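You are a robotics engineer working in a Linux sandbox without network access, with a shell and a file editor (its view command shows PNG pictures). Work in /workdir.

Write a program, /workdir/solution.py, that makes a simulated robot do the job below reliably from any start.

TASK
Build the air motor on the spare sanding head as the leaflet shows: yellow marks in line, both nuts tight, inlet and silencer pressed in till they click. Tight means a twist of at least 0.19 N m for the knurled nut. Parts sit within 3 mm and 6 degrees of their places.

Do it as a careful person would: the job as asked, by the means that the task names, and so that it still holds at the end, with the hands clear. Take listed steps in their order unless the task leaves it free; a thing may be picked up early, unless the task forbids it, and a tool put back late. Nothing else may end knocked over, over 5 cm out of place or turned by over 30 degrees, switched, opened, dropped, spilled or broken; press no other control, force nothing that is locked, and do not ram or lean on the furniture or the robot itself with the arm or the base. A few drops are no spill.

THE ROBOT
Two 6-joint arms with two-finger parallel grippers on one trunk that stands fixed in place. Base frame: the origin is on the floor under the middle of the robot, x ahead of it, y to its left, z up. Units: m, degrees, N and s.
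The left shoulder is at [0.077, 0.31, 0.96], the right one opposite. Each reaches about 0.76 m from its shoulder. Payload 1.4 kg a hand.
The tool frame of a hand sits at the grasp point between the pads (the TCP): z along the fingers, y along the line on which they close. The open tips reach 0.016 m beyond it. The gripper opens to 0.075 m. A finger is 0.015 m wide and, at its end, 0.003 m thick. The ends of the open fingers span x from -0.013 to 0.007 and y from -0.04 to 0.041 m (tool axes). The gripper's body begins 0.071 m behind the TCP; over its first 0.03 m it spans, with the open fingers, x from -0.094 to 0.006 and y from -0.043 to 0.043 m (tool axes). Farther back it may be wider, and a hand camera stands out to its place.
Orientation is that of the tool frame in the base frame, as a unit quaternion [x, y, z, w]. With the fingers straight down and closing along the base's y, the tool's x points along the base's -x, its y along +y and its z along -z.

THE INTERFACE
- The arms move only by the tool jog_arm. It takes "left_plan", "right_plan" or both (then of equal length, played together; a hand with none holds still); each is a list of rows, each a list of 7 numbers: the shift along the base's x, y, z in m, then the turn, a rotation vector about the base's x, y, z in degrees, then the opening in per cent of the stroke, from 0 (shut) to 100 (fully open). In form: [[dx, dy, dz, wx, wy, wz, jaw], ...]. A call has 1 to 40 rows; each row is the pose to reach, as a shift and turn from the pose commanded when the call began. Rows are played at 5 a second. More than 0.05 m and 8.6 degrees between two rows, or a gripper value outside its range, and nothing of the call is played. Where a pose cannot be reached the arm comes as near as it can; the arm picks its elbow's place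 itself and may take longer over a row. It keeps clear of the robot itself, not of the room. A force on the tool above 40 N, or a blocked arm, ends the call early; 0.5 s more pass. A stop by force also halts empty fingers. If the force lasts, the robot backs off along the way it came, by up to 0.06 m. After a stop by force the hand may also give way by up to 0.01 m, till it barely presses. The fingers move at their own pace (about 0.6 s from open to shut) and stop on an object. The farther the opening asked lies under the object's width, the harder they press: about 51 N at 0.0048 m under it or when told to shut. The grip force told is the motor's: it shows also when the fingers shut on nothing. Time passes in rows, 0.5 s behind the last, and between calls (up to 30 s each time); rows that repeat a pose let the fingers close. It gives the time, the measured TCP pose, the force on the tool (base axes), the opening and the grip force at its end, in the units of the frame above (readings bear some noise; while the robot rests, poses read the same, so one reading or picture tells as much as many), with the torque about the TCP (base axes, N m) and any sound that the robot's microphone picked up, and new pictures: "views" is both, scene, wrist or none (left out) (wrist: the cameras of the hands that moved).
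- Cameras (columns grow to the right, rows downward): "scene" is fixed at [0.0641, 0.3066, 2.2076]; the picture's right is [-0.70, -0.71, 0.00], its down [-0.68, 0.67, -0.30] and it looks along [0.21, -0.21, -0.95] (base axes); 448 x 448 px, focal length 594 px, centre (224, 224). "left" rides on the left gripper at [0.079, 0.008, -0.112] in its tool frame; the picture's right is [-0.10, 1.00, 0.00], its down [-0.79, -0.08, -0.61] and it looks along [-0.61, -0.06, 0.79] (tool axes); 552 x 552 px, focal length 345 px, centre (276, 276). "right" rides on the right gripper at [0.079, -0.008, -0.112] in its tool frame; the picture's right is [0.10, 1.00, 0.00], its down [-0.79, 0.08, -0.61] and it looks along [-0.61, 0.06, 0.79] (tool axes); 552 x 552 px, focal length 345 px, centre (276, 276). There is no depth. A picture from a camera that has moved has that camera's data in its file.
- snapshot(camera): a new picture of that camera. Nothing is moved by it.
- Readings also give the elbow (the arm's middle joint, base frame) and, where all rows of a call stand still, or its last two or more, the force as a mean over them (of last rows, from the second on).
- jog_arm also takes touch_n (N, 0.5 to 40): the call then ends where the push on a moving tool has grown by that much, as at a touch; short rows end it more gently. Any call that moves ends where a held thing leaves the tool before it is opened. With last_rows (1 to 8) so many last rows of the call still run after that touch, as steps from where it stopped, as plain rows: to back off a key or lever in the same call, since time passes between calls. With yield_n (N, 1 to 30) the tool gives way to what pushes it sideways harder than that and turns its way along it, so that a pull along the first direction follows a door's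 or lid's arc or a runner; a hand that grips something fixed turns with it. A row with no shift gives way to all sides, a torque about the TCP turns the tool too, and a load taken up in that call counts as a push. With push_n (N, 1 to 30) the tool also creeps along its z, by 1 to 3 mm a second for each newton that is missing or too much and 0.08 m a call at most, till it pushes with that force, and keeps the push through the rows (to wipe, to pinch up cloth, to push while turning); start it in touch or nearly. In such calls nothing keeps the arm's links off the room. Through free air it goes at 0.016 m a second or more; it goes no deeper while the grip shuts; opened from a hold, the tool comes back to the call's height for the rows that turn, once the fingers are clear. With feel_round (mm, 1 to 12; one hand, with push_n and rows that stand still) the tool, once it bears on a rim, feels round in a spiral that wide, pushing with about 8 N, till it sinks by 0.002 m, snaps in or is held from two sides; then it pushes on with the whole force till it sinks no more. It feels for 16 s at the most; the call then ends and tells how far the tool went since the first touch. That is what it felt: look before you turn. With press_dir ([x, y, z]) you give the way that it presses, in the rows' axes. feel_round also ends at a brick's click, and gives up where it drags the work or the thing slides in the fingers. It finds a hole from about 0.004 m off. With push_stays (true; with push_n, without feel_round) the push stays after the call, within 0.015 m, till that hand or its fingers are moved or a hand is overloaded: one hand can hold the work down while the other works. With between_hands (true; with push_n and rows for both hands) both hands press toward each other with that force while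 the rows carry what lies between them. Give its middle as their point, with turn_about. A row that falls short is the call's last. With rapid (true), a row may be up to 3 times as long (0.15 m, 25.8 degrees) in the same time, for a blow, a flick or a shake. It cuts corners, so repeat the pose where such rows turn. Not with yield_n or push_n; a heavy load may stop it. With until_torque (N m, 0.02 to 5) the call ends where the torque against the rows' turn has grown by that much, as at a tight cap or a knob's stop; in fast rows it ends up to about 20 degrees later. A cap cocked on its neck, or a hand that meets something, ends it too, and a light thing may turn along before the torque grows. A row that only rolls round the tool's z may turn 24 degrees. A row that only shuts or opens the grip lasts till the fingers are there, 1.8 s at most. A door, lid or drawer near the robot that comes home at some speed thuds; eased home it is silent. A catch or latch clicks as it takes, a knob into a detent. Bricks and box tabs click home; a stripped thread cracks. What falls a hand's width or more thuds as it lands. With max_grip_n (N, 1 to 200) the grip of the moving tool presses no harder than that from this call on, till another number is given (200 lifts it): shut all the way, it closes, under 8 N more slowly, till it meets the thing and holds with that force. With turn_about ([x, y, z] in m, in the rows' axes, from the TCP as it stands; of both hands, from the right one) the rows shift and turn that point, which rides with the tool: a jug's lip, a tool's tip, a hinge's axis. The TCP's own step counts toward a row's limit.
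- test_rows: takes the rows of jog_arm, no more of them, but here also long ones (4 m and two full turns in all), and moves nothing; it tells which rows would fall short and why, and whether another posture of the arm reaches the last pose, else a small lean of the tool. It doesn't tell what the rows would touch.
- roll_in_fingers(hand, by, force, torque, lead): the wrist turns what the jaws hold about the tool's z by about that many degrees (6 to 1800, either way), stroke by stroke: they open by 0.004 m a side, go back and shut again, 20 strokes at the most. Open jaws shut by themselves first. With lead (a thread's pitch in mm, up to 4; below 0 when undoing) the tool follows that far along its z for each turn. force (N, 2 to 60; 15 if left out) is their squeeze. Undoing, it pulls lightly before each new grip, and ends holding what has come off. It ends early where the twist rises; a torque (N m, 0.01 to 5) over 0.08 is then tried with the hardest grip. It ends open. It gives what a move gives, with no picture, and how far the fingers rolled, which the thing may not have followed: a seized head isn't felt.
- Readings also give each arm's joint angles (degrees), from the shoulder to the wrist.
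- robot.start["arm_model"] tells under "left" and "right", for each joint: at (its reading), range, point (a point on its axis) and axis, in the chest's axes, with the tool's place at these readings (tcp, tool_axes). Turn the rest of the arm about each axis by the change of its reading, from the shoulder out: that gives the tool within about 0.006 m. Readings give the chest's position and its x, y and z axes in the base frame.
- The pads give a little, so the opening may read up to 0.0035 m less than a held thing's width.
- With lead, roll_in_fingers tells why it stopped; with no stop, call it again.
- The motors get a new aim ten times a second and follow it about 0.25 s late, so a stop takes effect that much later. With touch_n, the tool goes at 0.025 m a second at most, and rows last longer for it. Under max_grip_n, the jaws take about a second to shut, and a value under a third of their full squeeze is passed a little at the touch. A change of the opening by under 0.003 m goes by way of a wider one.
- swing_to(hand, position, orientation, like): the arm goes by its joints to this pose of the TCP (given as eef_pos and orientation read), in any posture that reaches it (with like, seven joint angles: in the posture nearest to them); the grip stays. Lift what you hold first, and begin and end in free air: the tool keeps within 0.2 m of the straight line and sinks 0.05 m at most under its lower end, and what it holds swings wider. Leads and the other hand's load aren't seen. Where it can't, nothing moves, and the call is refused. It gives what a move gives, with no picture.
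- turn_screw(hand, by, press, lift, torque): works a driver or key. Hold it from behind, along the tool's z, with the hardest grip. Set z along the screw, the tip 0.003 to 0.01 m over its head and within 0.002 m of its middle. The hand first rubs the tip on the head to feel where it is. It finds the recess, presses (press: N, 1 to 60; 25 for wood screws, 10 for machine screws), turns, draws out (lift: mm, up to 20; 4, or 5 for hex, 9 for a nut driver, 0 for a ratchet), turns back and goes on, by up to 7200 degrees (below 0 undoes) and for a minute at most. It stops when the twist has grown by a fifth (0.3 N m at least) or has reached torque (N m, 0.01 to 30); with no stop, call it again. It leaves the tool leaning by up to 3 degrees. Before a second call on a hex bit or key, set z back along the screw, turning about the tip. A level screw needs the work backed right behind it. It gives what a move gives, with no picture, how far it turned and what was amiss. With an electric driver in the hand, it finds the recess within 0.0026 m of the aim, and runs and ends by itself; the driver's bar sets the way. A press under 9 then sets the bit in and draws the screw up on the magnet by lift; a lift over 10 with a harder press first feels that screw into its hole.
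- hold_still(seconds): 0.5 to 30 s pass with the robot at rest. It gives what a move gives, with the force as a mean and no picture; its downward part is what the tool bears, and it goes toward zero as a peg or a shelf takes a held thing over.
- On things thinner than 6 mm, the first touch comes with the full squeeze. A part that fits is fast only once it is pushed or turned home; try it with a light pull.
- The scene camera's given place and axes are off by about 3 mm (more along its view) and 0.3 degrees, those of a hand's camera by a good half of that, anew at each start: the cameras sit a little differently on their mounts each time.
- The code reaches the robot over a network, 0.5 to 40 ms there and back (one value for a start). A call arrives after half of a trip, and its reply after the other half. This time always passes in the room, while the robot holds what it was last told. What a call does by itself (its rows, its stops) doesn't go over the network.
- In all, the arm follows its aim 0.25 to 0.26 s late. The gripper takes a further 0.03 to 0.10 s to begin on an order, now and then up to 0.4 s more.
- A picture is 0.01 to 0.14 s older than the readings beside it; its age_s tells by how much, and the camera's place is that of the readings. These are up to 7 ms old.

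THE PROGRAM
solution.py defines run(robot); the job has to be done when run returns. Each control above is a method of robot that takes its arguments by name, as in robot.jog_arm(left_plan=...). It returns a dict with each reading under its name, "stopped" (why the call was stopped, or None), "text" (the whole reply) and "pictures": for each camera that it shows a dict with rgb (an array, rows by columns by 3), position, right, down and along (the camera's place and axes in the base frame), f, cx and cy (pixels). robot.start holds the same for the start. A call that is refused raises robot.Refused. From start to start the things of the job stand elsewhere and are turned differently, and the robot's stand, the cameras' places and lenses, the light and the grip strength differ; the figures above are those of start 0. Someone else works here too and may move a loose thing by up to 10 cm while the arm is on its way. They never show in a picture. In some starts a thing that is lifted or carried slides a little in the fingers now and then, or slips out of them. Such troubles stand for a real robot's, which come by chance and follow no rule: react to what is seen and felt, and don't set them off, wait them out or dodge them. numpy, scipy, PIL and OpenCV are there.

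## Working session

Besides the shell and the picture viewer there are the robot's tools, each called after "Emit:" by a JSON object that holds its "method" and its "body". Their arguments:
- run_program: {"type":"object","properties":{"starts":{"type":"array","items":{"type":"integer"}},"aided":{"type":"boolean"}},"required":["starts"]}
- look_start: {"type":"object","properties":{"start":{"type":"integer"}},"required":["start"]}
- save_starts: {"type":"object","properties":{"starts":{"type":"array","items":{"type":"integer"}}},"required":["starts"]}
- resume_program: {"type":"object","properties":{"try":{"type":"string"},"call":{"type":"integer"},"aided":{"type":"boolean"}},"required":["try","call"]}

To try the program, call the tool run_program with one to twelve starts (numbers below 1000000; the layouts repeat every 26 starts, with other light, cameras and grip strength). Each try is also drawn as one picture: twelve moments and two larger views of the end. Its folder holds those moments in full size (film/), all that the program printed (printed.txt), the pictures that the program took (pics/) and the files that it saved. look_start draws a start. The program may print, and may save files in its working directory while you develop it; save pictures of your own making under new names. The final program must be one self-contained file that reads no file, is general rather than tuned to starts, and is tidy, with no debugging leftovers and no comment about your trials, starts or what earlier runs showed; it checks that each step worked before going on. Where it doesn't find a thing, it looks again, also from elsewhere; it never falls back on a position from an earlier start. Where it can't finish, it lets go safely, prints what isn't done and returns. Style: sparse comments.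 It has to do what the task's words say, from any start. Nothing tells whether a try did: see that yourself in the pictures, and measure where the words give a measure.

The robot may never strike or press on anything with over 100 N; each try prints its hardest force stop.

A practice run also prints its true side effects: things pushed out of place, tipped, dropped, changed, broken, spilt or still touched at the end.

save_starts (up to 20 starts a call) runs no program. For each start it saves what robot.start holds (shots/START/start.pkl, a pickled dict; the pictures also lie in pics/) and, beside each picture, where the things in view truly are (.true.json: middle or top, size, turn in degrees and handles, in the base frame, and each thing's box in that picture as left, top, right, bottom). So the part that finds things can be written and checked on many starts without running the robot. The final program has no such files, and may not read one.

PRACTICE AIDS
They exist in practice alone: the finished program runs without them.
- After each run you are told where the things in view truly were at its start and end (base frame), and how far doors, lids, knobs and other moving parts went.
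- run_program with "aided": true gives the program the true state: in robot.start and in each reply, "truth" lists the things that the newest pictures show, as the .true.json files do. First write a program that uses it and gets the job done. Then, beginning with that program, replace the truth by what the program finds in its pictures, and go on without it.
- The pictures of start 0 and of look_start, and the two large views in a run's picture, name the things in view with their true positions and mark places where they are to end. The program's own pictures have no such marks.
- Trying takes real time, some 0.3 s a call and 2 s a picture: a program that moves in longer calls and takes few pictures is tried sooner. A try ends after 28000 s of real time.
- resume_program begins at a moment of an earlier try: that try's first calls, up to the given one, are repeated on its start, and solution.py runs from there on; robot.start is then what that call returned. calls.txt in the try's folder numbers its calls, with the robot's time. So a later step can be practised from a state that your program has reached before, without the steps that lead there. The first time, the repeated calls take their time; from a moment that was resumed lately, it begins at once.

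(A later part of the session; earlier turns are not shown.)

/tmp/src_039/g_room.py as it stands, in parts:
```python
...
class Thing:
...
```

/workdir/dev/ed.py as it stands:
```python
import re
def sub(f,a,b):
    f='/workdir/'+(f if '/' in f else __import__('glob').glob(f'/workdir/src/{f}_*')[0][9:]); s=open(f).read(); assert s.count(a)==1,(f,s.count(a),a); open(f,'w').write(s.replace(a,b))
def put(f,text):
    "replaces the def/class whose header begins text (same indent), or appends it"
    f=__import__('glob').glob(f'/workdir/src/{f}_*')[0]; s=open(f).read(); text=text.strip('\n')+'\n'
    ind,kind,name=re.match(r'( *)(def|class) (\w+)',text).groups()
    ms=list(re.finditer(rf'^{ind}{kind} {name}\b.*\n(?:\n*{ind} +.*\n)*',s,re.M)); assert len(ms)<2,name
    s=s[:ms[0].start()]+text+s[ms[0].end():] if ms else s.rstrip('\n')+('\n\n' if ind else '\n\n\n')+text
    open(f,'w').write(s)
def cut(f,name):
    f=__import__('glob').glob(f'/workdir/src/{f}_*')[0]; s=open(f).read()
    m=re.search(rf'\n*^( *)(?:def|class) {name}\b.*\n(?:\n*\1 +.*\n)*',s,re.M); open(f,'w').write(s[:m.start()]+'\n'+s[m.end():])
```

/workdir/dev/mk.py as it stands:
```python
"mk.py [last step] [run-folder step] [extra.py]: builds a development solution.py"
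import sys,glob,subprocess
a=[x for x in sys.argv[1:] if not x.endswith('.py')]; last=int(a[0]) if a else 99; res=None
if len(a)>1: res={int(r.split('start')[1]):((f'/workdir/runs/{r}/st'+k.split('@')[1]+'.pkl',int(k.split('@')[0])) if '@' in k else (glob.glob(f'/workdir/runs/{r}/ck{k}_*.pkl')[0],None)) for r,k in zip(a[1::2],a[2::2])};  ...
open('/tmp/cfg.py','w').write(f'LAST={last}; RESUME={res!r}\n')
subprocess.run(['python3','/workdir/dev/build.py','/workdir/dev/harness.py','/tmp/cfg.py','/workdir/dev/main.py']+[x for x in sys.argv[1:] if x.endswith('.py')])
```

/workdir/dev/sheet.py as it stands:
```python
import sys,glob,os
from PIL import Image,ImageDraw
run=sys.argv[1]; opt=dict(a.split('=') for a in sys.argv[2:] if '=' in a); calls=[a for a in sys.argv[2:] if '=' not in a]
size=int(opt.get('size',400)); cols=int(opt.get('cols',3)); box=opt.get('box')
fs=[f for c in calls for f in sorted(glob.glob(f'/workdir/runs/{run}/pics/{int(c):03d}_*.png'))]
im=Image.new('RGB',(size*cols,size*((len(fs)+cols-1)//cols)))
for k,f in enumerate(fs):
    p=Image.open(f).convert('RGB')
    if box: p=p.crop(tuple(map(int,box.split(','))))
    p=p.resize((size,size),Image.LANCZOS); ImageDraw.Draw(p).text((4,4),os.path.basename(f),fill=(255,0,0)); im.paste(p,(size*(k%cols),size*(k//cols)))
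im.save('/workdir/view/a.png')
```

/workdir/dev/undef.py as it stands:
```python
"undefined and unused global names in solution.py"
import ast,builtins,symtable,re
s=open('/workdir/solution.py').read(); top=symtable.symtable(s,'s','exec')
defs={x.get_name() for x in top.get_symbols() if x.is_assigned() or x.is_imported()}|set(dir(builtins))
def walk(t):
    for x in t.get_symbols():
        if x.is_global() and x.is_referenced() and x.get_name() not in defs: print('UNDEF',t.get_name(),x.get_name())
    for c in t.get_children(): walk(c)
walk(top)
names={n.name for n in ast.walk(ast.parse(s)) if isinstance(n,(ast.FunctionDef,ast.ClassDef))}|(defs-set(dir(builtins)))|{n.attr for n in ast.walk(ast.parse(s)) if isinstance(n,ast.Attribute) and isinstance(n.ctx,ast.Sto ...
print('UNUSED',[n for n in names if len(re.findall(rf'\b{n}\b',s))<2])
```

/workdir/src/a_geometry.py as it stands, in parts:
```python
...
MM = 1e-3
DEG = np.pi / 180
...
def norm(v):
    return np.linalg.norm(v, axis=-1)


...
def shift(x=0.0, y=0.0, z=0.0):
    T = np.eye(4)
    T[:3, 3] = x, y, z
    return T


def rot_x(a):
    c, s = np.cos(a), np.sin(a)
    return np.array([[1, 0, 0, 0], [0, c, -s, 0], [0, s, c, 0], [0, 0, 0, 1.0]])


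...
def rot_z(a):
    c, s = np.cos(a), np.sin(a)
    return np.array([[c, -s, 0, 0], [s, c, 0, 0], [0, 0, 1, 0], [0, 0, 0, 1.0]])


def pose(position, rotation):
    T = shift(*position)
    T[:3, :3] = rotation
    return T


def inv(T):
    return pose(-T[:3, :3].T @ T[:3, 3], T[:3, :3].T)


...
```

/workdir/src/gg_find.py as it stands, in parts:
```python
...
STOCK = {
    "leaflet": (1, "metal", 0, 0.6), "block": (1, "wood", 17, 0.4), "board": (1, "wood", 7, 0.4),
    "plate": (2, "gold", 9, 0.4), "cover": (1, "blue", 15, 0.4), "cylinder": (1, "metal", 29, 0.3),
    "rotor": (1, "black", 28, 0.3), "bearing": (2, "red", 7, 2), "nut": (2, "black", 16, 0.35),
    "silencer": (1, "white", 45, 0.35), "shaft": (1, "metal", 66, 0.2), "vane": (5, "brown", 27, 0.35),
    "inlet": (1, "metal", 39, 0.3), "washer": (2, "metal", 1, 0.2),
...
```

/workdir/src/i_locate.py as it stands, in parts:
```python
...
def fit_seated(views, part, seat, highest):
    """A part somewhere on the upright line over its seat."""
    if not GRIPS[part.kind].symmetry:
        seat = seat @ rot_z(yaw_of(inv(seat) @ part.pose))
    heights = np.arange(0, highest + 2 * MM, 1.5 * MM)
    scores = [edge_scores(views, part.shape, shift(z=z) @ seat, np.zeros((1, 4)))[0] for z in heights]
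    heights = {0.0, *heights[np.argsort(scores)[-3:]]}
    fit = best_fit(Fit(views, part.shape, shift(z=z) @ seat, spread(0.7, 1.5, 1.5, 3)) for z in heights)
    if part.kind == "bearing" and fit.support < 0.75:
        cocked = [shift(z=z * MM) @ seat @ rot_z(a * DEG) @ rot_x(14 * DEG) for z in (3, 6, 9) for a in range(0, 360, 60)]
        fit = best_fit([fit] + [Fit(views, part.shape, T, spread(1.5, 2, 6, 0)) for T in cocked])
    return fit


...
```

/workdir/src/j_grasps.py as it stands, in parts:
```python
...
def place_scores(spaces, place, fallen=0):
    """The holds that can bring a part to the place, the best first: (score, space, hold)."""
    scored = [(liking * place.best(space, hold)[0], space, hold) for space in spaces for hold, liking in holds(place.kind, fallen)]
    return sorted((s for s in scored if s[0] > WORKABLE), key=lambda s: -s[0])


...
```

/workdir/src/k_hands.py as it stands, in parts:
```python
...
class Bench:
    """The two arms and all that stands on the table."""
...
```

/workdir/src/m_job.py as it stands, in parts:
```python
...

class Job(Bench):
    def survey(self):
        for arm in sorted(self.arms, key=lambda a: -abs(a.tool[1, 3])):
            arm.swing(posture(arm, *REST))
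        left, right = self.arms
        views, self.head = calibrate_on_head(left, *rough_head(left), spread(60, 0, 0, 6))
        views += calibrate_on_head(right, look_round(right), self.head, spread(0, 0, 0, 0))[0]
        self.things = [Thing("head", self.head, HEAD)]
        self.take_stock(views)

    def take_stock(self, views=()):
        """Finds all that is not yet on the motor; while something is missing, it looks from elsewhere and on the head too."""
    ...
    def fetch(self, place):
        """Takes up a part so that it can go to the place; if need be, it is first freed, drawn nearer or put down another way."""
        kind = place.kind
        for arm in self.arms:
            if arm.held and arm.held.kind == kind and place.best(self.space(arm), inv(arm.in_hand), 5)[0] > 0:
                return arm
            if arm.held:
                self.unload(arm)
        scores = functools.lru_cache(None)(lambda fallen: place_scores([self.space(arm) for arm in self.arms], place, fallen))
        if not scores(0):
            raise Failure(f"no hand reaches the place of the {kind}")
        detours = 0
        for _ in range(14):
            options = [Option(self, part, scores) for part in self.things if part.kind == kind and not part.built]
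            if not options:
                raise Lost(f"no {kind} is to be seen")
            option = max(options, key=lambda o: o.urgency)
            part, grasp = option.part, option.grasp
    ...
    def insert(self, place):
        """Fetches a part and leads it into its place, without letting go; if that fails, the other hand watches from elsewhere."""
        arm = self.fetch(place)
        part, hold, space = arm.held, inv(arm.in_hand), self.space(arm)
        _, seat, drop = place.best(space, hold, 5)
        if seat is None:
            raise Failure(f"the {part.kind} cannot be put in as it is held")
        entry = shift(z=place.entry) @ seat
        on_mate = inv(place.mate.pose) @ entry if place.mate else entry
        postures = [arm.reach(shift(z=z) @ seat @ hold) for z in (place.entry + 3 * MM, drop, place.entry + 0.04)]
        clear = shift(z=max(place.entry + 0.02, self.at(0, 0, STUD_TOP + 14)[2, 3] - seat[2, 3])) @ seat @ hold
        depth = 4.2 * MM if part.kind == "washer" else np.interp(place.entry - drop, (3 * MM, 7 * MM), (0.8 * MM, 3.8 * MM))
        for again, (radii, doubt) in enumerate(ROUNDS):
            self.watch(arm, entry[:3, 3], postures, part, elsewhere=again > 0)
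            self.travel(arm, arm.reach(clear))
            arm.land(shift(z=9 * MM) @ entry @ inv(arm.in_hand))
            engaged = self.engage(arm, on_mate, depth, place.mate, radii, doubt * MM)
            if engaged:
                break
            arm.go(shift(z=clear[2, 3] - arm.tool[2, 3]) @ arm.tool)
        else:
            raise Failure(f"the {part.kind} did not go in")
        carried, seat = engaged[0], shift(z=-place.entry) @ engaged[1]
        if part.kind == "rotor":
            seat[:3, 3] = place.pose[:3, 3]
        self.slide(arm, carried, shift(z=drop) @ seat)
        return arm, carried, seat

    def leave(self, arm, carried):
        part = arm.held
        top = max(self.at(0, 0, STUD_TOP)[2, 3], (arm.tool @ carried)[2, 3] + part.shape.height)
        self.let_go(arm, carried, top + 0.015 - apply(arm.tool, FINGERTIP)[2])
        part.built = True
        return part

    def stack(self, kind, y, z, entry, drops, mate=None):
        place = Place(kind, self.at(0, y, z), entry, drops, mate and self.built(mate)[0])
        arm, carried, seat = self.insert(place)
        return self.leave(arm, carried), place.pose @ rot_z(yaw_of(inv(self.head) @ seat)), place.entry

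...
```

```bash
cd /workdir; sed -n '/^class Chart/,$p' src/gg_find.py; grep -n "left the tool" runs/049_start185/calls.txt; ls runs/049_start185/pics | grep png | sed -n '18,90p' | tr '\n' ' '
```

```text
class Chart:
    """The table from above, put together from many views."""

    def __init__(self, views):
        self.views, self.things = [], []
        self.grid = np.stack(np.meshgrid(np.arange(0.1, 0.95, CELL), np.arange(-0.75, 0.75, CELL), TABLE_Z, indexing="ij"), -1)[:, :, 0]
        for _, group in itertools.groupby(views, lambda view: view.arm):
            self.views += balanced(list(group))
        green = cv2.morphologyEx(np.uint8(self.layer("green", 0)[0] > 0.5), cv2.MORPH_OPEN, np.ones((7, 7)))
        if not green.any():
            raise Failure("the table was not found")
        self.table = cv2.fillConvexPoly(0 * green, cv2.convexHull(cv2.findNonZero(green)), 1) > 0

    def average(self, points, measure):
        """A measure of the colour at the points, near views counting more, and how well each point is seen."""
        total, weights = np.zeros(len(points)), np.full(len(points), 0.1)
        for view in self.views:
            columns, rows = np.clip(view.project(points) + 0.5, 0, 2 * view.centre).astype(int).T
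            seen = view.open[rows, columns]
            weight = (0.4 / norm(points[seen] - view.camera[:3, 3])) ** 3
            total[seen] += weight * measure(2 * np.log(view.tones[rows[seen], columns[seen]]) - view.balance)
            weights[seen] += weight
        return total / weights, 1 - 0.1 / weights

    def layer(self, material, height):
        """How much each cell looks like the material and how much unlike it, at a height over what stands there."""
        like, seen = self.average(self.grid.reshape(-1, 3) + height * UP, lambda logs: likeness(logs, material))
        return np.float32([like, seen - like]).reshape(2, *self.grid.shape[:2])

    def add(self, thing, tallest=0.033):
        """Enters a thing: it masks what lies behind it or, up to that height, becomes ground that others may lie on."""
        self.things.append(thing)
        for prism in thing.shape.solids:
            corners = apply(thing.pose, np.vstack([prism.outline(8 * MM)[0] + z * UP for z in (prism.z0, prism.z1)]))
            top = corners[:, 2].max()
            if top > TABLE_Z + tallest and thing.kind not in TIPPY:
                for view in self.views:
                    view.open &= ~view.covered([corners], 4)
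            elif tilt_of(thing.pose) < 0.1 and thing.kind not in TIPPY + ("washer",) and prism not in STUDS.prisms:
                over = prism.flat_gap(apply(prism.into @ inv(thing.pose), self.grid)) < 0
                self.grid[over, 2] = np.maximum(self.grid[over, 2], top)

    def candidates(self, points, material, height):
        """Level poses at which a patch of the material has the outline of the points above that height."""
        def footprint(yaw, depth):
            chosen = apply(rot_z(yaw), points[points[:, 2] < height + depth])
            hull = cv2.convexHull(np.round(16 * (chosen[:, 1::-1] / CELL + half)).astype(np.int32))
            return cv2.fillConvexPoly(np.zeros((2 * half + 1,) * 2, np.uint8), hull, 1, shift=4)

        (like, unlike), points = self.layer(material, height), points[points[:, 2] >= height]
        reach = norm(points[:, :2]).max()
        half = int(reach / CELL) + 6
        best, best_yaw = np.zeros_like(like), np.zeros_like(like)
        for yaw in np.arange(-90, 90, 400 / half) * DEG if reach > 0.55 * np.ptp(points[:, :2], axis=0).min() else [0.0]:
            inside = footprint(yaw, 0.1)
            around = (np.abs(cv2.distanceTransform(1 - inside, cv2.DIST_L2, 3) - 3) < 1.6) & (footprint(yaw, 1) == 0)
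            stray, clean = (cv2.filter2D(layer, -1, around / around.sum()) for layer in (like, unlike))
            response = cv2.filter2D(like * self.table, -1, inside / inside.sum()) * (1.1 * clean / (stray + clean + 0.15)) ** 2
            best_yaw[response > best], best = yaw, np.maximum(best, response)
        peaks = np.argwhere((best == cv2.dilate(best, np.ones((half, half)))) & (best > 0.05))
        peaks = sorted(map(tuple, peaks), key=lambda cell: -best[cell])
        return [(best[cell], shift(*self.grid[cell]) @ rot_z(float(best_yaw[cell]))) for cell in peaks]

    def witnesses(self, thing, count=5):
        """The views that show a thing best, each knowing what may hide it."""
        def merit(view):
            columns, rows = np.clip(view.project(thing.cloud[::5]), 0, 2 * view.centre).astype(int).T
            return view.open[rows, columns].mean() / norm(thing.middle - view.camera[:3, 3]) ** 2

        views = sorted((view for view in self.views if merit(view) > 0), key=merit)[-count:]
        for view in views:
            view.screens = screens(view, thing, self.things)
        return views

    def examine(self, thing, reach):
        """Fits a thing within reach of its pose. Returns how well the pictures bear it out."""
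        T, shape = thing.pose, thing.shape
        views, angular = self.witnesses(thing), thing.kind not in ROUND or toppled(T) % 180 > 0
        ticks = np.linspace(-reach, reach, 11)
        moves = np.array(list(itertools.product(ticks, ticks, [0], ticks[1::2] / max(shape.reach, 0.025) if angular else [0])))
        scores = edge_scores(views, shape, T, moves)
        x, y, _, yaw = moves[scores.argmax()]
        thing.pose = Fit(views, shape, T, spread(reach / MM, 0, 0, 8 * angular), (3, 2), nudged(T, np.array([x, y, 0, 0, 0, yaw]))).pose
        fits = [Fit([view], shape, thing.pose, spread(2, 1, 0, 0), (2, 1.5), search([view], shape, thing.pose, 3.1 * MM, MM)[0])
                for view in views]
        thing.why = scores.max(), sum(fit.support * fit.count for fit in fits) / (15 + sum(fit.count for fit in fits)), sum(fit.count for fit in fits)  #D
        return sum(fit.support * fit.count for fit in fits) / (15 + sum(fit.count for fit in fits))

    def find(self, kind, count, any_stance):
        """Adds the likeliest things of a kind. Returns whether there are so many."""
        self.all = []  #D
        for merit, thing in sorted(self.possible(kind, count, any_stance), key=lambda find: -find[0]) if count else ():
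            self.all.append((merit, thing)); thing.merit = merit  #D
            if merit > 0.66 and count and not self.taken(thing):
                if kind in REVERSIBLE and thing.pose[:2, 2] @ (thing.pose[:2, 3] - [0, np.copysign(0.2, thing.pose[1, 3])]) < -MM:
                    thing.pose = thing.pose @ shift(z=thing.shape.height) @ rot_y(np.pi)
                self.add(thing)
                count -= 1
        return not count

    def mark_shown(self, thing):
        """How plainly, from 0 to 1, a part shows its mark where its pose has it."""
        if toppled(thing.pose) == 180:
            return 0.6
        here, opposite = (self.average(apply(thing.pose @ rot_z(a), MARKS[thing.kind]), lambda logs: logs[:, 0] - logs[:, 2])[0].mean()
                          for a in (0, np.pi))
        thing.mark = here - opposite  #D
        return np.interp(here - opposite, (0.03, 0.22, 0.6), (0, 0.9, 1))

    def taken(self, thing):
        for other in self.things if thing.kind == "washer" else ():
            if other.kind in LOOKALIKES and norm((apply(other.pose, LOOKALIKES[other.kind]) - thing.middle)[:, :2]).min() < 9 * MM:
                return True
        return any(overlap(thing, other) for other in self.things if norm(thing.middle - other.middle) < other.shape.reach + 0.1)

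    def possible(self, kind, count, any_stance):
        """Things of a kind that may be there, each with its merit."""
        shape, (_, material, _, weight) = SHAPES[kind], STOCK[kind]
        for holder in self.things:
            for slot in SLOTS.get((holder.kind, kind), ()):
                thing = Thing(kind, holder.pose @ slot)
                if not self.taken(thing):
                    merit = self.examine(thing, 1.5 * MM)
                    thing.pose = pose(thing.pose[:3, 3], (holder.pose @ slot)[:3, :3])
                    thing.why += (-1,)  #D
                    count -= int(merit > 0.45)
                    yield merit + 0.25, thing
        materials = [material] + ["dim"] * (kind in ("inlet", "shaft"))
        for (stance, level, yaws), material in itertools.product(stances(kind, any_stance) * (count > 0), materials):
            found = self.candidates(apply(stance, shape.cloud), material, level)
            free = ((response, place) for response, place in found if not self.taken(Thing(kind, place @ stance)))
            for (response, place), yaw in itertools.product(itertools.islice(free, count + (3 if shape.reach > 0.01 else 6)), yaws):
                thing = Thing(kind, place @ rot_z(yaw * DEG) @ stance)
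                merit = self.examine(thing, 6 * MM + 0.05 * shape.reach + shape.height * (toppled(stance) % 180) / 900)
                thing.why += (response,)  #D
                if kind in MARKS:
                    merit -= 0.45 * (1 - self.mark_shown(thing))
                yield merit + min(weight * response, 0.35), thing


def overlap(a, b):
    """Whether one of two things lies for a good part inside the other, which is no holder of it."""
    skin = MM * (4 if a.kind == b.kind == "vane" else -0.5 if a.kind != b.kind and (b.built or b.kind == "head") else 0.5)
    shares = [(u.shape.distance(apply(inv(u.pose), v.cloud[::3])) < skin).mean() for u, v in ((a, b), (b, a))]
    return max(shares) > 0.3 and (b.kind, a.kind) not in SLOTS
037_left.png 039_left.png 043_right.png 045_right.png 048_right.png 050_right.png 052_right.png 055_right.png 057_right.png 059_right.png 062_right.png 064_right.png 066_right.png 069_right.png 071_right.png 073_right.png 076_right.png 078_right.png 083_right.png 085_right.png 087_right.png 104_left.png 106_left.png 108_left.png 110_left.png 112_left.png 115_left.png 117_left.png 119_left.png 122_right.png 125_right.png 127_right.png 129_right.png 131_right.png 133_right.png 135_right.png 138_right.png 142_left.png 144_left.png 146_left.png 148_left.png 150_left.png 152_left.png 154_left.png 157_left.png 159_left.png 161_left.png 163_left.png 165_left.png 169_right.png 171_right.png 173_right.png 175_right.png 177_right.png 179_right.png 181_right.png 184_right.png 186_right.png 188_right.png 190_right.png 192_right.png 197_left.png 199_left.png 201_left.png 203_left.png 205_left.png 207_left.png 209_left.png 211_left.png 214_right.png 217_right.png 219_right.png 221_right.png 
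```

```bash
cd /workdir; cat src/h_survey.py | sed -n '1,60p'; sed -n '/^def stances/,/^def balanced/p' src/gg_find.py; sed -n '/^class Place/,/^def direct_grasp/p' src/j_grasps.py; cd dev; python3 sheet.py 049_start185 157 159 161 163 165 184 186 188 190 size=420 cols=3
```

```text
# ---------------------------------------------------------------- looking round

# Tool poses of the left hand high over the table: x, y, z, yaw and pitch. The right hand mirrors them.
LOOKOUTS = [(0.25, 0.33, 0.97, 0, -8), (0.34, 0.33, 1.0, 0, 8), (0.44, 0.33, 1.01, 0, 20), (0.56, 0.34, 1.0, 0, 35),
            (0.50, 0.12, 1.03, -20, 33), (0.42, 0.11, 1.02, -20, 14), (0.34, 0.10, 1.0, -15, 5), (0.25, 0.09, 0.97, -10, -6)]
LOOKOUT_CHANGES = [(0, 0, 0, 0, 0), (0.02, 0.09, 0, 22, 3), (0.04, -0.03, 0, -22, 4)]
REST = (0.29, 0.31, 1.0, 0, 10)


def tool_turn(yaw, pitch):
    return rot_z(yaw) @ rot_y(-pitch) @ DOWN


def posture(arm, x, y, z, yaw, pitch):
    """The joint angles for such a pose, drawn back as far as keeps the elbow bent."""
    side = SIDE[arm.hand]
    postures = (arm.inverse(shift(x - back, y * side, z) @ tool_turn(yaw * side * DEG, pitch * DEG)) for back in np.arange(0, 0.3, 5 * MM))
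    return np.clip(next(q for q in postures if q[2] > STEADY_ELBOW), arm.low - DEG, arm.high + DEG)


def head_lookouts(arm, head, count):
    """Postures, as unlike as possible, from which the camera sees the whole head from a safe height."""
    found = []
    for yaw, pitch, roll, distance in itertools.product(range(-120, 121, 20), range(-20, 61, 10), (-15, 0, 15), (0.25, 0.33)):
        R = tool_turn(yaw * DEG, pitch * DEG) @ rot_x(roll * DEG)
        T = shift(*(head[:3, 3] + 0.04 * UP - apply(R, arm.mount[:3, 3] + distance * np.array([-0.3, 0, 0.95])))) @ R
        q, body = arm.inverse(T), apply(T, [[0, 0, 0], [0.11, 0, -0.12], [-0.09, 0, -0.1]]) - head[:3, 3]
        if (arm.margin(q) > 2 * DEG and q[2] > STEADY_ELBOW and body[:, 2].min() > 0.19 and body[:, 0].max() < 0.1
                and (SIDE[arm.hand] * (body[:, 1] + head[1, 3])).min() > -0.12):
            found.append(q)
    chosen = [arm.q]
    while found and len(chosen) <= count:
        chosen.append(max(found, key=lambda q: min(norm((q - c) * [3, 2, 2, 1.5, 1.5, 0.7]) for c in chosen)))
    return sorted(chosen[1:], key=lambda q: q[5])


def glide(arm, q, floor=0.93):
    """Goes to a posture through the free air above everything on the table."""
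    path = arm.joint_path(arm.q, q)
    for step in path[:-1]:
        step[1] -= max(floor - arm.forward(step)[2, 3], 0) / 0.3
    arm.follow(path)


def sight_head(arm, view, head):
    view.camera, view.mount = arm.camera_at(view.motor), arm.mount
    fit = (follow_head(view, head) if arm.sightings else None) or recognise_head(view, head)
    if fit:
        arm.sightings.append((view.motor, inv(view.camera) @ fit.pose, fit.covariance))
    return fit


def look_round(arm, variant=0):
    """Pictures one half of the table; each variant does so from other places."""
    views, arm.opening = [], 2 * MM
    for lookout in LOOKOUTS:
        glide(arm, posture(arm, *np.add(lookout, LOOKOUT_CHANGES[variant % len(LOOKOUT_CHANGES)])))
        views.append(arm.view())
    return views

def stances(kind, any_stance):
    """How a thing may rest: each stance with the height at which it is looked for and the turns to try (degrees)."""
    shape = SHAPES[kind]
    found = [(LEAFLET_LEAN if kind == "leaflet" else np.eye(4), STOCK[kind][2] * MM, GUESSES.get(kind, (0,)))]
    if kind in TOPPLES:
        found.append((lying(shape), 0.8 * lying(shape)[2, 3], (0, 180)))
    if kind == "nut":
        found += [(lying(shape, NUT_LEAN), 0.012, range(0, 360, 36)), (lying(shape, 180), 0.012, (0,))]
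    if kind == "vane" or kind in FLAT and any_stance:
        edgewise = [resting(shape, rot_y(angle * DEG)) for angle in (90, -90)[:1 + (kind in MARKS)]]
        found += [(stance, 1.8 * stance[2, 3], (0, 180)) for stance in edgewise]
    if kind in MARKS and any_stance:
        found.append((lying(shape, 180), shape.height - MM, (0, 180)))
    return found


class Chart:
    """The table from above, put together from many views."""

    def __init__(self, views):
        self.views, self.things = [], []
        self.grid = np.stack(np.meshgrid(np.arange(0.1, 0.95, CELL), np.arange(-0.75, 0.75, CELL), TABLE_Z, indexing="ij"), -1)[:, :, 0]
        for _, group in itertools.groupby(views, lambda view: view.arm):
            self.views += balanced(list(group))
        green = cv2.morphologyEx(np.uint8(self.layer("green", 0)[0] > 0.5), cv2.MORPH_OPEN, np.ones((7, 7)))
        if not green.any():
            raise Failure("the table was not found")
        self.table = cv2.fillConvexPoly(0 * green, cv2.convexHull(cv2.findNonZero(green)), 1) > 0

    def average(self, points, measure):
        """A measure of the colour at the points, near views counting more, and how well each point is seen."""
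        total, weights = np.zeros(len(points)), np.full(len(points), 0.1)
        for view in self.views:
            columns, rows = np.clip(view.project(points) + 0.5, 0, 2 * view.centre).astype(int).T
            seen = view.open[rows, columns]
            weight = (0.4 / norm(points[seen] - view.camera[:3, 3])) ** 3
            total[seen] += weight * measure(2 * np.log(view.tones[rows[seen], columns[seen]]) - view.balance)
            weights[seen] += weight
        return total / weights, 1 - 0.1 / weights

    def layer(self, material, height):
        """How much each cell looks like the material and how much unlike it, at a height over what stands there."""
        like, seen = self.average(self.grid.reshape(-1, 3) + height * UP, lambda logs: likeness(logs, material))
        return np.float32([like, seen - like]).reshape(2, *self.grid.shape[:2])

    def add(self, thing, tallest=0.033):
        """Enters a thing: it masks what lies behind it or, up to that height, becomes ground that others may lie on."""
        self.things.append(thing)
        for prism in thing.shape.solids:
            corners = apply(thing.pose, np.vstack([prism.outline(8 * MM)[0] + z * UP for z in (prism.z0, prism.z1)]))
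            top = corners[:, 2].max()
            if top > TABLE_Z + tallest and thing.kind not in TIPPY:
                for view in self.views:
                    view.open &= ~view.covered([corners], 4)
            elif tilt_of(thing.pose) < 0.1 and thing.kind not in TIPPY + ("washer",) and prism not in STUDS.prisms:
                over = prism.flat_gap(apply(prism.into @ inv(thing.pose), self.grid)) < 0
                self.grid[over, 2] = np.maximum(self.grid[over, 2], top)

    def candidates(self, points, material, height):
        """Level poses at which a patch of the material has the outline of the points above that height."""
        def footprint(yaw, depth):
            chosen = apply(rot_z(yaw), points[points[:, 2] < height + depth])
            hull = cv2.convexHull(np.round(16 * (chosen[:, 1::-1] / CELL + half)).astype(np.int32))
            return cv2.fillConvexPoly(np.zeros((2 * half + 1,) * 2, np.uint8), hull, 1, shift=4)

        (like, unlike), points = self.layer(material, height), points[points[:, 2] >= height]
        reach = norm(points[:, :2]).max()
        half = int(reach / CELL) + 6
        best, best_yaw = np.zeros_like(like), np.zeros_like(like)
        for yaw in np.arange(-90, 90, 400 / half) * DEG if reach > 0.55 * np.ptp(points[:, :2], axis=0).min() else [0.0]:
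            inside = footprint(yaw, 0.1)
            around = (np.abs(cv2.distanceTransform(1 - inside, cv2.DIST_L2, 3) - 3) < 1.6) & (footprint(yaw, 1) == 0)
            stray, clean = (cv2.filter2D(layer, -1, around / around.sum()) for layer in (like, unlike))
            response = cv2.filter2D(like * self.table, -1, inside / inside.sum()) * (1.1 * clean / (stray + clean + 0.15)) ** 2
            best_yaw[response > best], best = yaw, np.maximum(best, response)
        peaks = np.argwhere((best == cv2.dilate(best, np.ones((half, half)))) & (best > 0.05))
        peaks = sorted(map(tuple, peaks), key=lambda cell: -best[cell])
        return [(best[cell], shift(*self.grid[cell]) @ rot_z(float(best_yaw[cell]))) for cell in peaks]

    def witnesses(self, thing, count=5):
        """The views that show a thing best, each knowing what may hide it."""
        def merit(view):
            columns, rows = np.clip(view.project(thing.cloud[::5]), 0, 2 * view.centre).astype(int).T
            return view.open[rows, columns].mean() / norm(thing.middle - view.camera[:3, 3]) ** 2

        views = sorted((view for view in self.views if merit(view) > 0), key=merit)[-count:]
        for view in views:
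            view.screens = screens(view, thing, self.things)
        return views

    def examine(self, thing, reach):
        """Fits a thing within reach of its pose. Returns how well the pictures bear it out."""
        T, shape = thing.pose, thing.shape
        views, angular = self.witnesses(thing), thing.kind not in ROUND or toppled(T) % 180 > 0
        ticks = np.linspace(-reach, reach, 11)
        moves = np.array(list(itertools.product(ticks, ticks, [0], ticks[1::2] / max(shape.reach, 0.025) if angular else [0])))
        scores = edge_scores(views, shape, T, moves)
        x, y, _, yaw = moves[scores.argmax()]
        thing.pose = Fit(views, shape, T, spread(reach / MM, 0, 0, 8 * angular), (3, 2), nudged(T, np.array([x, y, 0, 0, 0, yaw]))).pose
        fits = [Fit([view], shape, thing.pose, spread(2, 1, 0, 0), (2, 1.5), search([view], shape, thing.pose, 3.1 * MM, MM)[0])
                for view in views]
        thing.why = scores.max(), sum(fit.support * fit.count for fit in fits) / (15 + sum(fit.count for fit in fits)), sum(fit.count for fit in fits)  #D
        return sum(fit.support * fit.count for fit in fits) / (15 + sum(fit.count for fit in fits))

    def find(self, kind, count, any_stance):
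        """Adds the likeliest things of a kind. Returns whether there are so many."""
        self.all = []  #D
        for merit, thing in sorted(self.possible(kind, count, any_stance), key=lambda find: -find[0]) if count else ():
            self.all.append((merit, thing)); thing.merit = merit  #D
            if merit > 0.66 and count and not self.taken(thing):
                if kind in REVERSIBLE and thing.pose[:2, 2] @ (thing.pose[:2, 3] - [0, np.copysign(0.2, thing.pose[1, 3])]) < -MM:
                    thing.pose = thing.pose @ shift(z=thing.shape.height) @ rot_y(np.pi)
                self.add(thing)
                count -= 1
        return not count

    def mark_shown(self, thing):
        """How plainly, from 0 to 1, a part shows its mark where its pose has it."""
        if toppled(thing.pose) == 180:
            return 0.6
        here, opposite = (self.average(apply(thing.pose @ rot_z(a), MARKS[thing.kind]), lambda logs: logs[:, 0] - logs[:, 2])[0].mean()
                          for a in (0, np.pi))
        thing.mark = here - opposite  #D
        return np.interp(here - opposite, (0.03, 0.22, 0.6), (0, 0.9, 1))

    def taken(self, thing):
        for other in self.things if thing.kind == "washer" else ():
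            if other.kind in LOOKALIKES and norm((apply(other.pose, LOOKALIKES[other.kind]) - thing.middle)[:, :2]).min() < 9 * MM:
                return True
        return any(overlap(thing, other) for other in self.things if norm(thing.middle - other.middle) < other.shape.reach + 0.1)

    def possible(self, kind, count, any_stance):
        """Things of a kind that may be there, each with its merit."""
        shape, (_, material, _, weight) = SHAPES[kind], STOCK[kind]
        for holder in self.things:
            for slot in SLOTS.get((holder.kind, kind), ()):
                thing = Thing(kind, holder.pose @ slot)
                if not self.taken(thing):
                    merit = self.examine(thing, 1.5 * MM)
                    thing.pose = pose(thing.pose[:3, 3], (holder.pose @ slot)[:3, :3])
                    thing.why += (-1,)  #D
                    count -= int(merit > 0.45)
                    yield merit + 0.25, thing
        materials = [material] + ["dim"] * (kind in ("inlet", "shaft"))
        for (stance, level, yaws), material in itertools.product(stances(kind, any_stance) * (count > 0), materials):
            found = self.candidates(apply(stance, shape.cloud), material, level)
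            free = ((response, place) for response, place in found if not self.taken(Thing(kind, place @ stance)))
            for (response, place), yaw in itertools.product(itertools.islice(free, count + (3 if shape.reach > 0.01 else 6)), yaws):
                thing = Thing(kind, place @ rot_z(yaw * DEG) @ stance)
                merit = self.examine(thing, 6 * MM + 0.05 * shape.reach + shape.height * (toppled(stance) % 180) / 900)
                thing.why += (response,)  #D
                if kind in MARKS:
                    merit -= 0.45 * (1 - self.mark_shown(thing))
                yield merit + min(weight * response, 0.35), thing


def overlap(a, b):
    """Whether one of two things lies for a good part inside the other, which is no holder of it."""
    skin = MM * (4 if a.kind == b.kind == "vane" else -0.5 if a.kind != b.kind and (b.built or b.kind == "head") else 0.5)
    shares = [(u.shape.distance(apply(inv(u.pose), v.cloud[::3])) < skin).mean() for u, v in ((a, b), (b, a))]
    return max(shares) > 0.3 and (b.kind, a.kind) not in SLOTS
class Place:
    """Where a part is to go: its pose there, how far above that it first meets something, and how far it may slide alone.

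    onward lists moves that the hand must be able to make with the part before it lets go.
    """

    def __init__(self, kind, T, entry=0.0, drops=(0,), mate=None, onward=()):
        self.kind, self.pose, self.entry, self.drops = kind, T, entry * MM, np.array(drops) * MM
        self.mate, self.onward = mate, onward

    def best(self, space, hold, step=15):
        """The score, the part's pose and the drop of the best way to bring it here with the given hold."""
        best = 0.0, None, 0.0
        opening = grip_width(self.kind, hold)
        for spin in spins(self.kind, self.pose, space.arm, step):
            tool = self.pose @ spin @ hold
            above = space.comfort(shift(z=self.entry + 10 * MM) @ tool, opening)
            for drop in self.drops:
                liking = 1 - (drop - self.drops[0]) / 0.07
                score = liking * above
                for move in (np.eye(4), *self.onward):
                    if score > best[0]:
                        score = min(score, liking * space.comfort(shift(z=drop) @ move @ tool, opening))
                if score > best[0]:
                    best = score, self.pose @ spin, drop
        return best


RELEASE = 3.2 * MM


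def place_scores(spaces, place, fallen=0):
    """The holds that can bring a part to the place, the best first: (score, space, hold)."""
    scored = [(liking * place.best(space, hold)[0], space, hold) for space in spaces for hold, liking in holds(place.kind, fallen)]
    return sorted((s for s in scored if s[0] > WORKABLE), key=lambda s: -s[0])


def both(a, b):
    return 0.0 if min(a, b) <= 0 else (2 / (a ** -3 + b ** -3)) ** (1 / 3)


def direct_grasp(kind, T, scored, floor=0.0):
```

View /workdir/view/a.png

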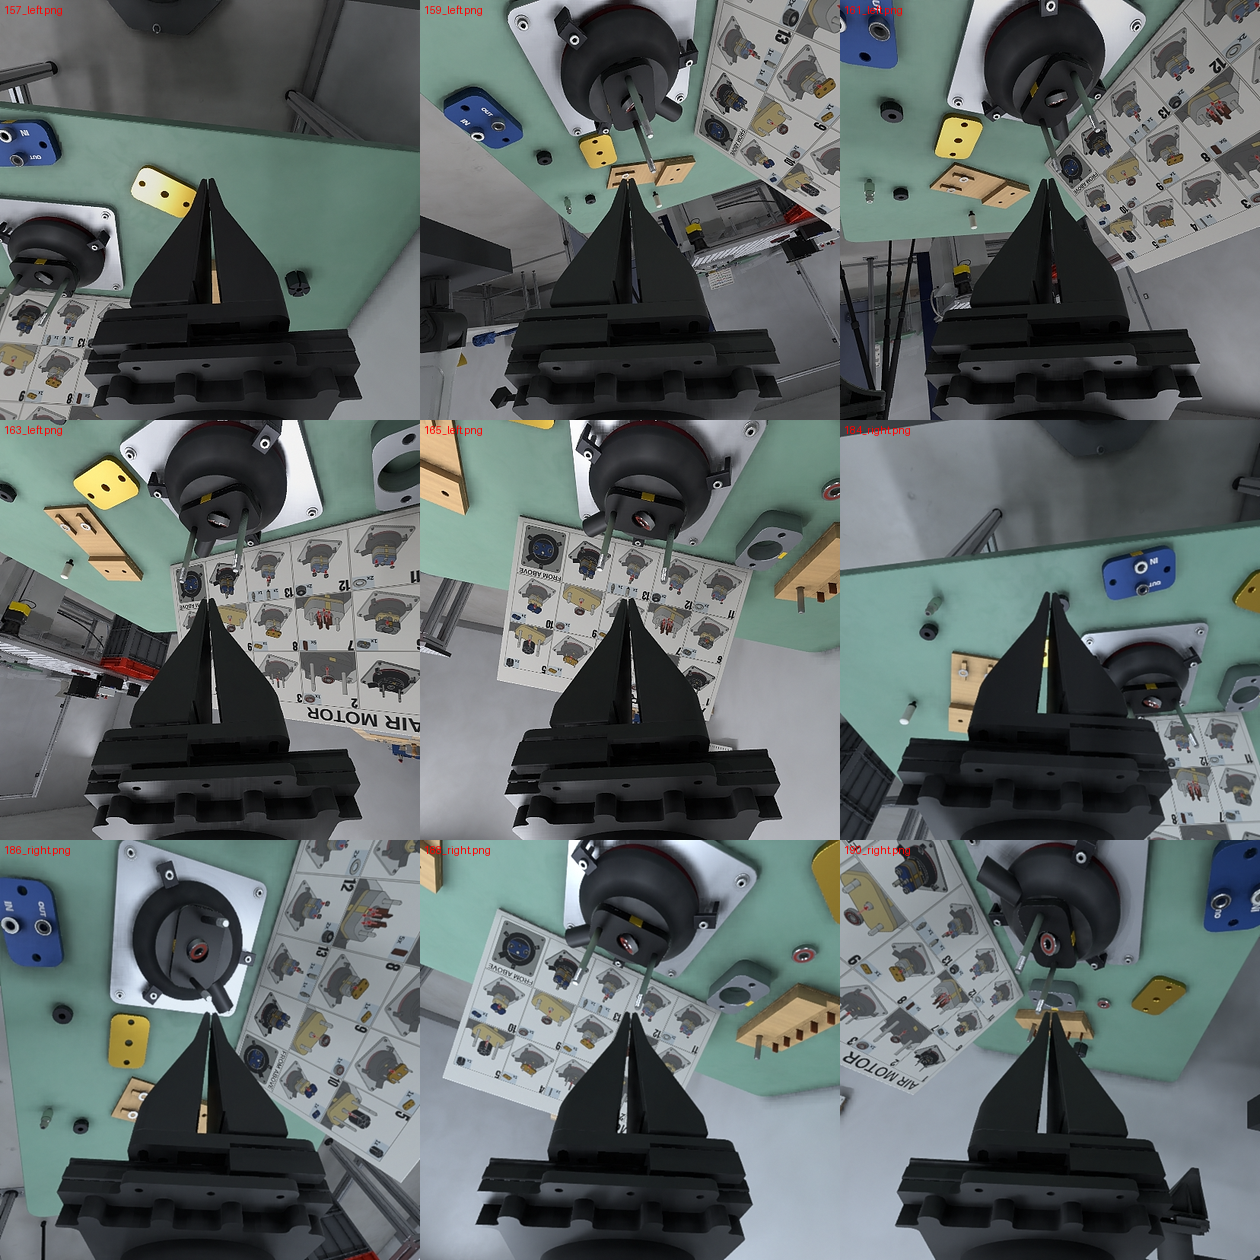

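```bash
cd /workdir/dev; cat main.py; cat > /tmp/e1.py <<'E'
from ed import *
sub('m','''        arm = self.fetch(place)
        part, hold, space = arm.held, inv(arm.in_hand), self.space(arm)
''','''        arm = self.fetch(place)
        part, hold, space = arm.held, inv(arm.in_hand), self.space(arm)
        self.under_way = True
''')
sub('m','''        part.built = True
        return part
''','''        part.built, self.under_way = True, False
        return part

    def dropped_in(self, place):
        """A part that slipped on its way and is found nowhere else may have dropped into its place; it is entered there to be checked."""
        kin = [t for t in self.things if t.kind == place.kind]
        here = [t for t in kin if not t.built and norm((t.middle - place.pose[:3, 3])[:2]) < 12 * MM]
        if not self.under_way or any(arm.held for arm in self.arms) or len(kin) - len(here) >= STOCK[place.kind][0]:
            return None
        self.things = [t for t in self.things if t not in here] + [Thing(place.kind, place.pose, built=True)]
        self.under_way = False
        return self.things[-1], place.pose, place.entry
''')
sub('m','''        arm, carried, seat = self.insert(place)
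        return self.leave(arm, carried), place.pose''','''        dropped = self.dropped_in(place)
        if dropped:
            return dropped
        arm, carried, seat = self.insert(place)
        return self.leave(arm, carried), place.pose''')
sub('m','''        scores = functools.lru_cache(None)(lambda fallen: place_scores([self.space(arm) for arm in self.arms], place, fallen))
        if not scores(0):''','''        loose = [t for t in self.things if t.kind == kind and not t.built]
        spaces = [self.space(arm, loose) for arm in self.arms]
        scores = functools.lru_cache(None)(lambda fallen: place_scores(spaces, place, fallen))
        if not scores(0):''')
sub('m','''class Job(Bench):
''','''class Job(Bench):
    under_way = False

''')
sub('i','''        cocked = [shift(z=z * MM) @ seat @ rot_z(a * DEG) @ rot_x(14 * DEG) for z in (3, 6, 9) for a in range(0, 360, 60)]
''','''        cocked = [shift(z=z * MM) @ seat @ rot_z(a * DEG) @ shift(y=tilt / 12 * MM * (tilt > 20)) @ rot_x(tilt * DEG)
                  for z, tilt in ((3, 14), (6, 14), (9, 14), (6, 28), (7, 42), (8, 56)) for a in range(0, 360, 60 if tilt < 20 else 30)]
''')
E
python3 - < /tmp/e1.py; cat > /tmp/exp_stop.py <<'E'
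_pick=Bench.pick
def _p(self,part,grasp):
    try: return _pick(self,part,grasp)
    except Lost as e:
        if 'missed the vane' in str(e): raise RuntimeError('stop here')
        raise
Bench.pick=_p
E
python3 mk.py 10 /tmp/exp_stop.py; python3 undef.py; sed -n '/^class Thing/,/^def /p' ../src/*.py | head -40; grep -n '"bearing"' ../src/c_parts.py; grep -n "HEAD = " -A12 ../src/c_parts.py
```

```text
import traceback
def run(robot):
    global ROBOT,JOB
    if RESUME:
        _f,_k=RESUME[START] if len(RESUME)>1 else [*RESUME.values()][0]; JOB,first=pickle.load(open(_f,'rb')); first=first if _k is None else _k; ROBOT=Counted(robot,JOB.arms[0].robot.n)
        for a in JOB.arms: a.robot=ROBOT; a.__dict__.setdefault('berth',0)
        for t in JOB.things: t.shape.__dict__.setdefault('tint',None)
    else:
        ROBOT=Counted(robot); JOB=Job(ROBOT); JOB.survey(); first=0
    t0=time.time()
    try:
        if 'experiment' in globals(): return experiment(JOB)
        if RESUME and _k is not None: JOB.recover()
        for i,step in list(enumerate([*JOB.steps().values(),lambda:0]))[first:LAST+1]:
            pickle.dump((JOB,i),open(f'ck{i}_{ROBOT.n}.pkl','wb'))
            if i<LAST: log("STEP",i,round(time.time()-t0),ROBOT.last.get("time_s") if "last" in ROBOT.__dict__ else 0,level=0); JOB.carry_out(step)
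    except Exception as e:
        print('step',locals().get('i'),ROBOT.n,''.join(traceback.format_exc().splitlines(True)[-(1 if isinstance(e,Failure) else 5):])); log(traceback.format_exc())
    if LAST>20: JOB.stand_back()
    print('real',round(time.time()-t0),'cpu',round(time.process_time()),'calls',ROBOT.n)
UNDEF log JOB
UNDEF dump_state JOB
UNDEF run JOB
UNDEF run experiment
UNUSED ['__getattr__', 'extra', 'true_things', 'KEEP', '__setstate__']
class Thing:
    def __init__(self, kind, T, shape=None, built=False):
        self.kind, self.pose, self.shape, self.built = kind, T, shape or SHAPES[kind], built

    @property
    def middle(self):
        return apply(self.pose, self.shape.height / 2 * UP)

    @property
    def cloud(self):
        return apply(self.pose, self.shape.cloud)

    @property
    def guard(self):
        """The cloud, made wider for a fitting that stands free, as a touch would tip it over."""
        wide = 1.6 if self.kind in FITTINGS and not self.built and not toppled(self.pose) else 1
        return apply(self.pose, self.shape.cloud * [wide, wide, 1])


def arm_balls(arm, q):
32:    "bearing": Shape([disc(12.85, 0.2, 7.8)] + [ring(r, z, face=face) for r in (10.85, 7.4) for z, face in ((7.8, "t"), (0.2, "b"))]),
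51:ROUND = ("bearing", "shaft", "washer", "nut", "inlet", "silencer")
54:FLAT = ("bearing", "plate", "cylinder", "cover", "vane")
23:HEAD = Shape(
24-    [Prism(99.7, 99.7, 14, 0, 9.9, edges="t"), disc(74, 10, 36, edges=""), disc(64, 36, 48, edges=""),
25-     disc(50, 48, 58.5, edges="t"), Prism(28.8, 46.8, 14.3, 58.5, SEAT, edges="t"),
26-     ring(13.3, SEAT)]
27-    + [Prism(30, half, 1, 52 - rise, 52 + rise, 59, -49, -40, edges="") for half, rise in ((12.5, 5), (9.5, 9.5), (5, 13))]
28-    + [Prism(13, 8, 0.1, 10, 35, 81 * np.cos(a * DEG), 81 * np.sin(a * DEG), a, edges="") for a in (0, 120, 240)]
29-    + STUDS.prisms, 4)
30-
31-SHAPES = {
32-    "bearing": Shape([disc(12.85, 0.2, 7.8)] + [ring(r, z, face=face) for r in (10.85, 7.4) for z, face in ((7.8, "t"), (0.2, "b"))]),
33-    "shaft": Shape([disc(4.8, 2, 68, edges="s"), disc(3.7, 0, 70, edges="tb")]),
34-    "plate": Shape(slab(10) + [ring(5.8, 10), ring(5.8, 0, face="b")], 3),
35-    "rotor": Shape([disc(19.85, 0, 29.8), ring(5.5, 29.8), ring(5.5, 0, face="b")], 2, rotor_slots(29.8, UP) + rotor_slots(0, -UP)),
```

Emit:
{"method": "run_program", "body": {"starts": [184,185], "aided": true}}

```text
start 184: the program ran to its end; ended at 759 s after 402 calls; force stops 0; side effects: none; picture: runs/050_start184/film.png
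truly, at the start (base frame, m): ball bearing middle [0.385, -0.176, 0.744], turned -49.0 degrees; ball bearing middle [0.419, -0.261, 0.744], turned 32.0 degrees; motor shaft middle [0.641, 0.231, 0.781], turned -84.0 degrees; end plate middle [0.451, 0.127, 0.745], turned 11.0 degrees; end plate middle [0.387, 0.003, 0.745], turned 102.0 degrees; rotor middle [0.554, 0.447, 0.755], turned 9.0 degrees; motor cylinder middle [0.443, 0.34, 0.755], turned 71.0 degrees; vane middle [0.533, 0.269, 0.761], turned -84.0 degrees; vane middle [0.565, 0.272, 0.761], turned -84.0 degrees; vane middle [0.597, 0.276, 0.761], turned -84.0 degrees; vane middle [0.629, 0.279, 0.761], turned -84.0 degrees; vane middle [0.661, 0.282, 0.761], turned -84.0 degrees; motor cover middle [0.622, -0.226, 0.754], turned 16.0 degrees; washer middle [0.486, -0.352, 0.757], turned -124.0 degrees; washer middle [0.461, -0.388, 0.757], turned -124.0 degrees; knurled nut middle [0.377, -0.324, 0.749], turned -121.0 degrees
truly, at the end (base frame, m): ball bearing middle [0.419, -0.261, 0.744], turned 32.0 degrees; motor shaft middle [0.541, -0.051, 0.833], turned -96.0 degrees; end plate middle [0.451, 0.127, 0.745], turned 11.0 degrees; end plate middle [0.54, -0.052, 0.815], turned 90.0 degrees; rotor middle [0.541, -0.051, 0.835], turned 44.0 degrees; motor cylinder middle [0.539, -0.052, 0.835], turned -90.0 degrees; vane middle [0.628, 0.279, 0.761], turned -84.0 degrees; vane middle [0.658, 0.282, 0.761], turned -84.0 degrees; motor cover middle [0.622, -0.226, 0.754], turned 16.0 degrees; washer middle [0.486, -0.352, 0.757], turned -124.0 degrees; washer middle [0.461, -0.388, 0.757], turned -124.0 degrees; knurled nut middle [0.377, -0.324, 0.749], turned -121.0 degrees; knurled nut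 middle [0.508, -0.225, 0.749], turned -101.0 degrees; air inlet middle [0.675, -0.093, 0.762], turned 104.0 degrees; silencer middle [0.559, -0.366, 0.764], turned -68.0 degrees; vane block middle [0.597, 0.253, 0.754], turned -84.0 degrees
the cylinder slipped out of the fingers; trying again
step 8 402     ~~~~~~~~~^^^^^^^^^^^^^
  File "solution.py", line 2829, in _p
    if 'missed the vane' in str(e): raise RuntimeError('stop here')
                                    ^^^^^^^^^^^^^^^^^^^^^^^^^^^^^^^
RuntimeError: stop here

real 595 cpu 116 calls 402

start 185: the program ran to its end; ended at 705 s after 403 calls; force stops 0; side effects: none; picture: runs/050_start185/film.png
truly, at the start (base frame, m): ball bearing middle [0.498, 0.162, 0.744], turned 65.0 degrees; ball bearing middle [0.556, -0.207, 0.744], turned -94.0 degrees; motor shaft middle [0.664, 0.241, 0.781], turned -82.0 degrees; end plate middle [0.405, 0.126, 0.745], turned -114.0 degrees; end plate middle [0.473, -0.215, 0.745], turned -91.0 degrees; rotor middle [0.573, 0.377, 0.755], turned -25.0 degrees; motor cylinder middle [0.593, 0.135, 0.755], turned 180.0 degrees; vane middle [0.554, 0.275, 0.761], turned -82.0 degrees; vane middle [0.68, 0.293, 0.761], turned -82.0 degrees; motor cover middle [0.348, -0.068, 0.754], turned -82.0 degrees; washer middle [0.507, -0.315, 0.757], turned -109.0 degrees; washer middle [0.492, -0.357, 0.757], turned -109.0 degrees; knurled nut middle [0.406, -0.387, 0.749], turned 95.0 degrees; knurled nut middle [0.38, -0.177, 0.749], turned -142.0 degrees; air inlet middle [0.356, -0.356, 0.762], turned -98.0 degrees; silencer middle [0.571, -0.485, 0.764], turned -113.0 degrees
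truly, at the end (base frame, m): ball bearing middle [0.498, 0.162, 0.744], turned 65.0 degrees; motor shaft middle [0.539, -0.051, 0.833], turned -117.0 degrees; end plate middle [0.405, 0.126, 0.745], turned -114.0 degrees; end plate middle [0.54, -0.052, 0.815], turned -90.0 degrees; rotor middle [0.539, -0.051, 0.835], turned 36.0 degrees; motor cylinder middle [0.54, -0.052, 0.835], turned -90.0 degrees; vane middle [0.553, -0.062, 0.835], turned -31.0 degrees; vane middle [0.553, -0.041, 0.835], turned 41.0 degrees; vane middle [0.534, -0.037, 0.835], turned 112.0 degrees; vane middle [0.525, -0.051, 0.835], turned -177.0 degrees; vane middle [0.534, -0.067, 0.835], turned -108.0 degrees; motor cover middle [0.348, -0.068, 0.754], turned -82.0 degrees; washer middle [0.492, -0.357, 0.757], turned -109.0 degrees; knurled nut middle [0.406, -0.387, 0.749], turned 95.0 degrees; knurled nut middle [0.38, -0.177, 0.749], turned -142.0 degrees; air inlet middle [0.356, -0.356, 0.762], turned -98.0 degrees
the cylinder slipped out of the fingers; trying again
real 604 cpu 115 calls 403
```

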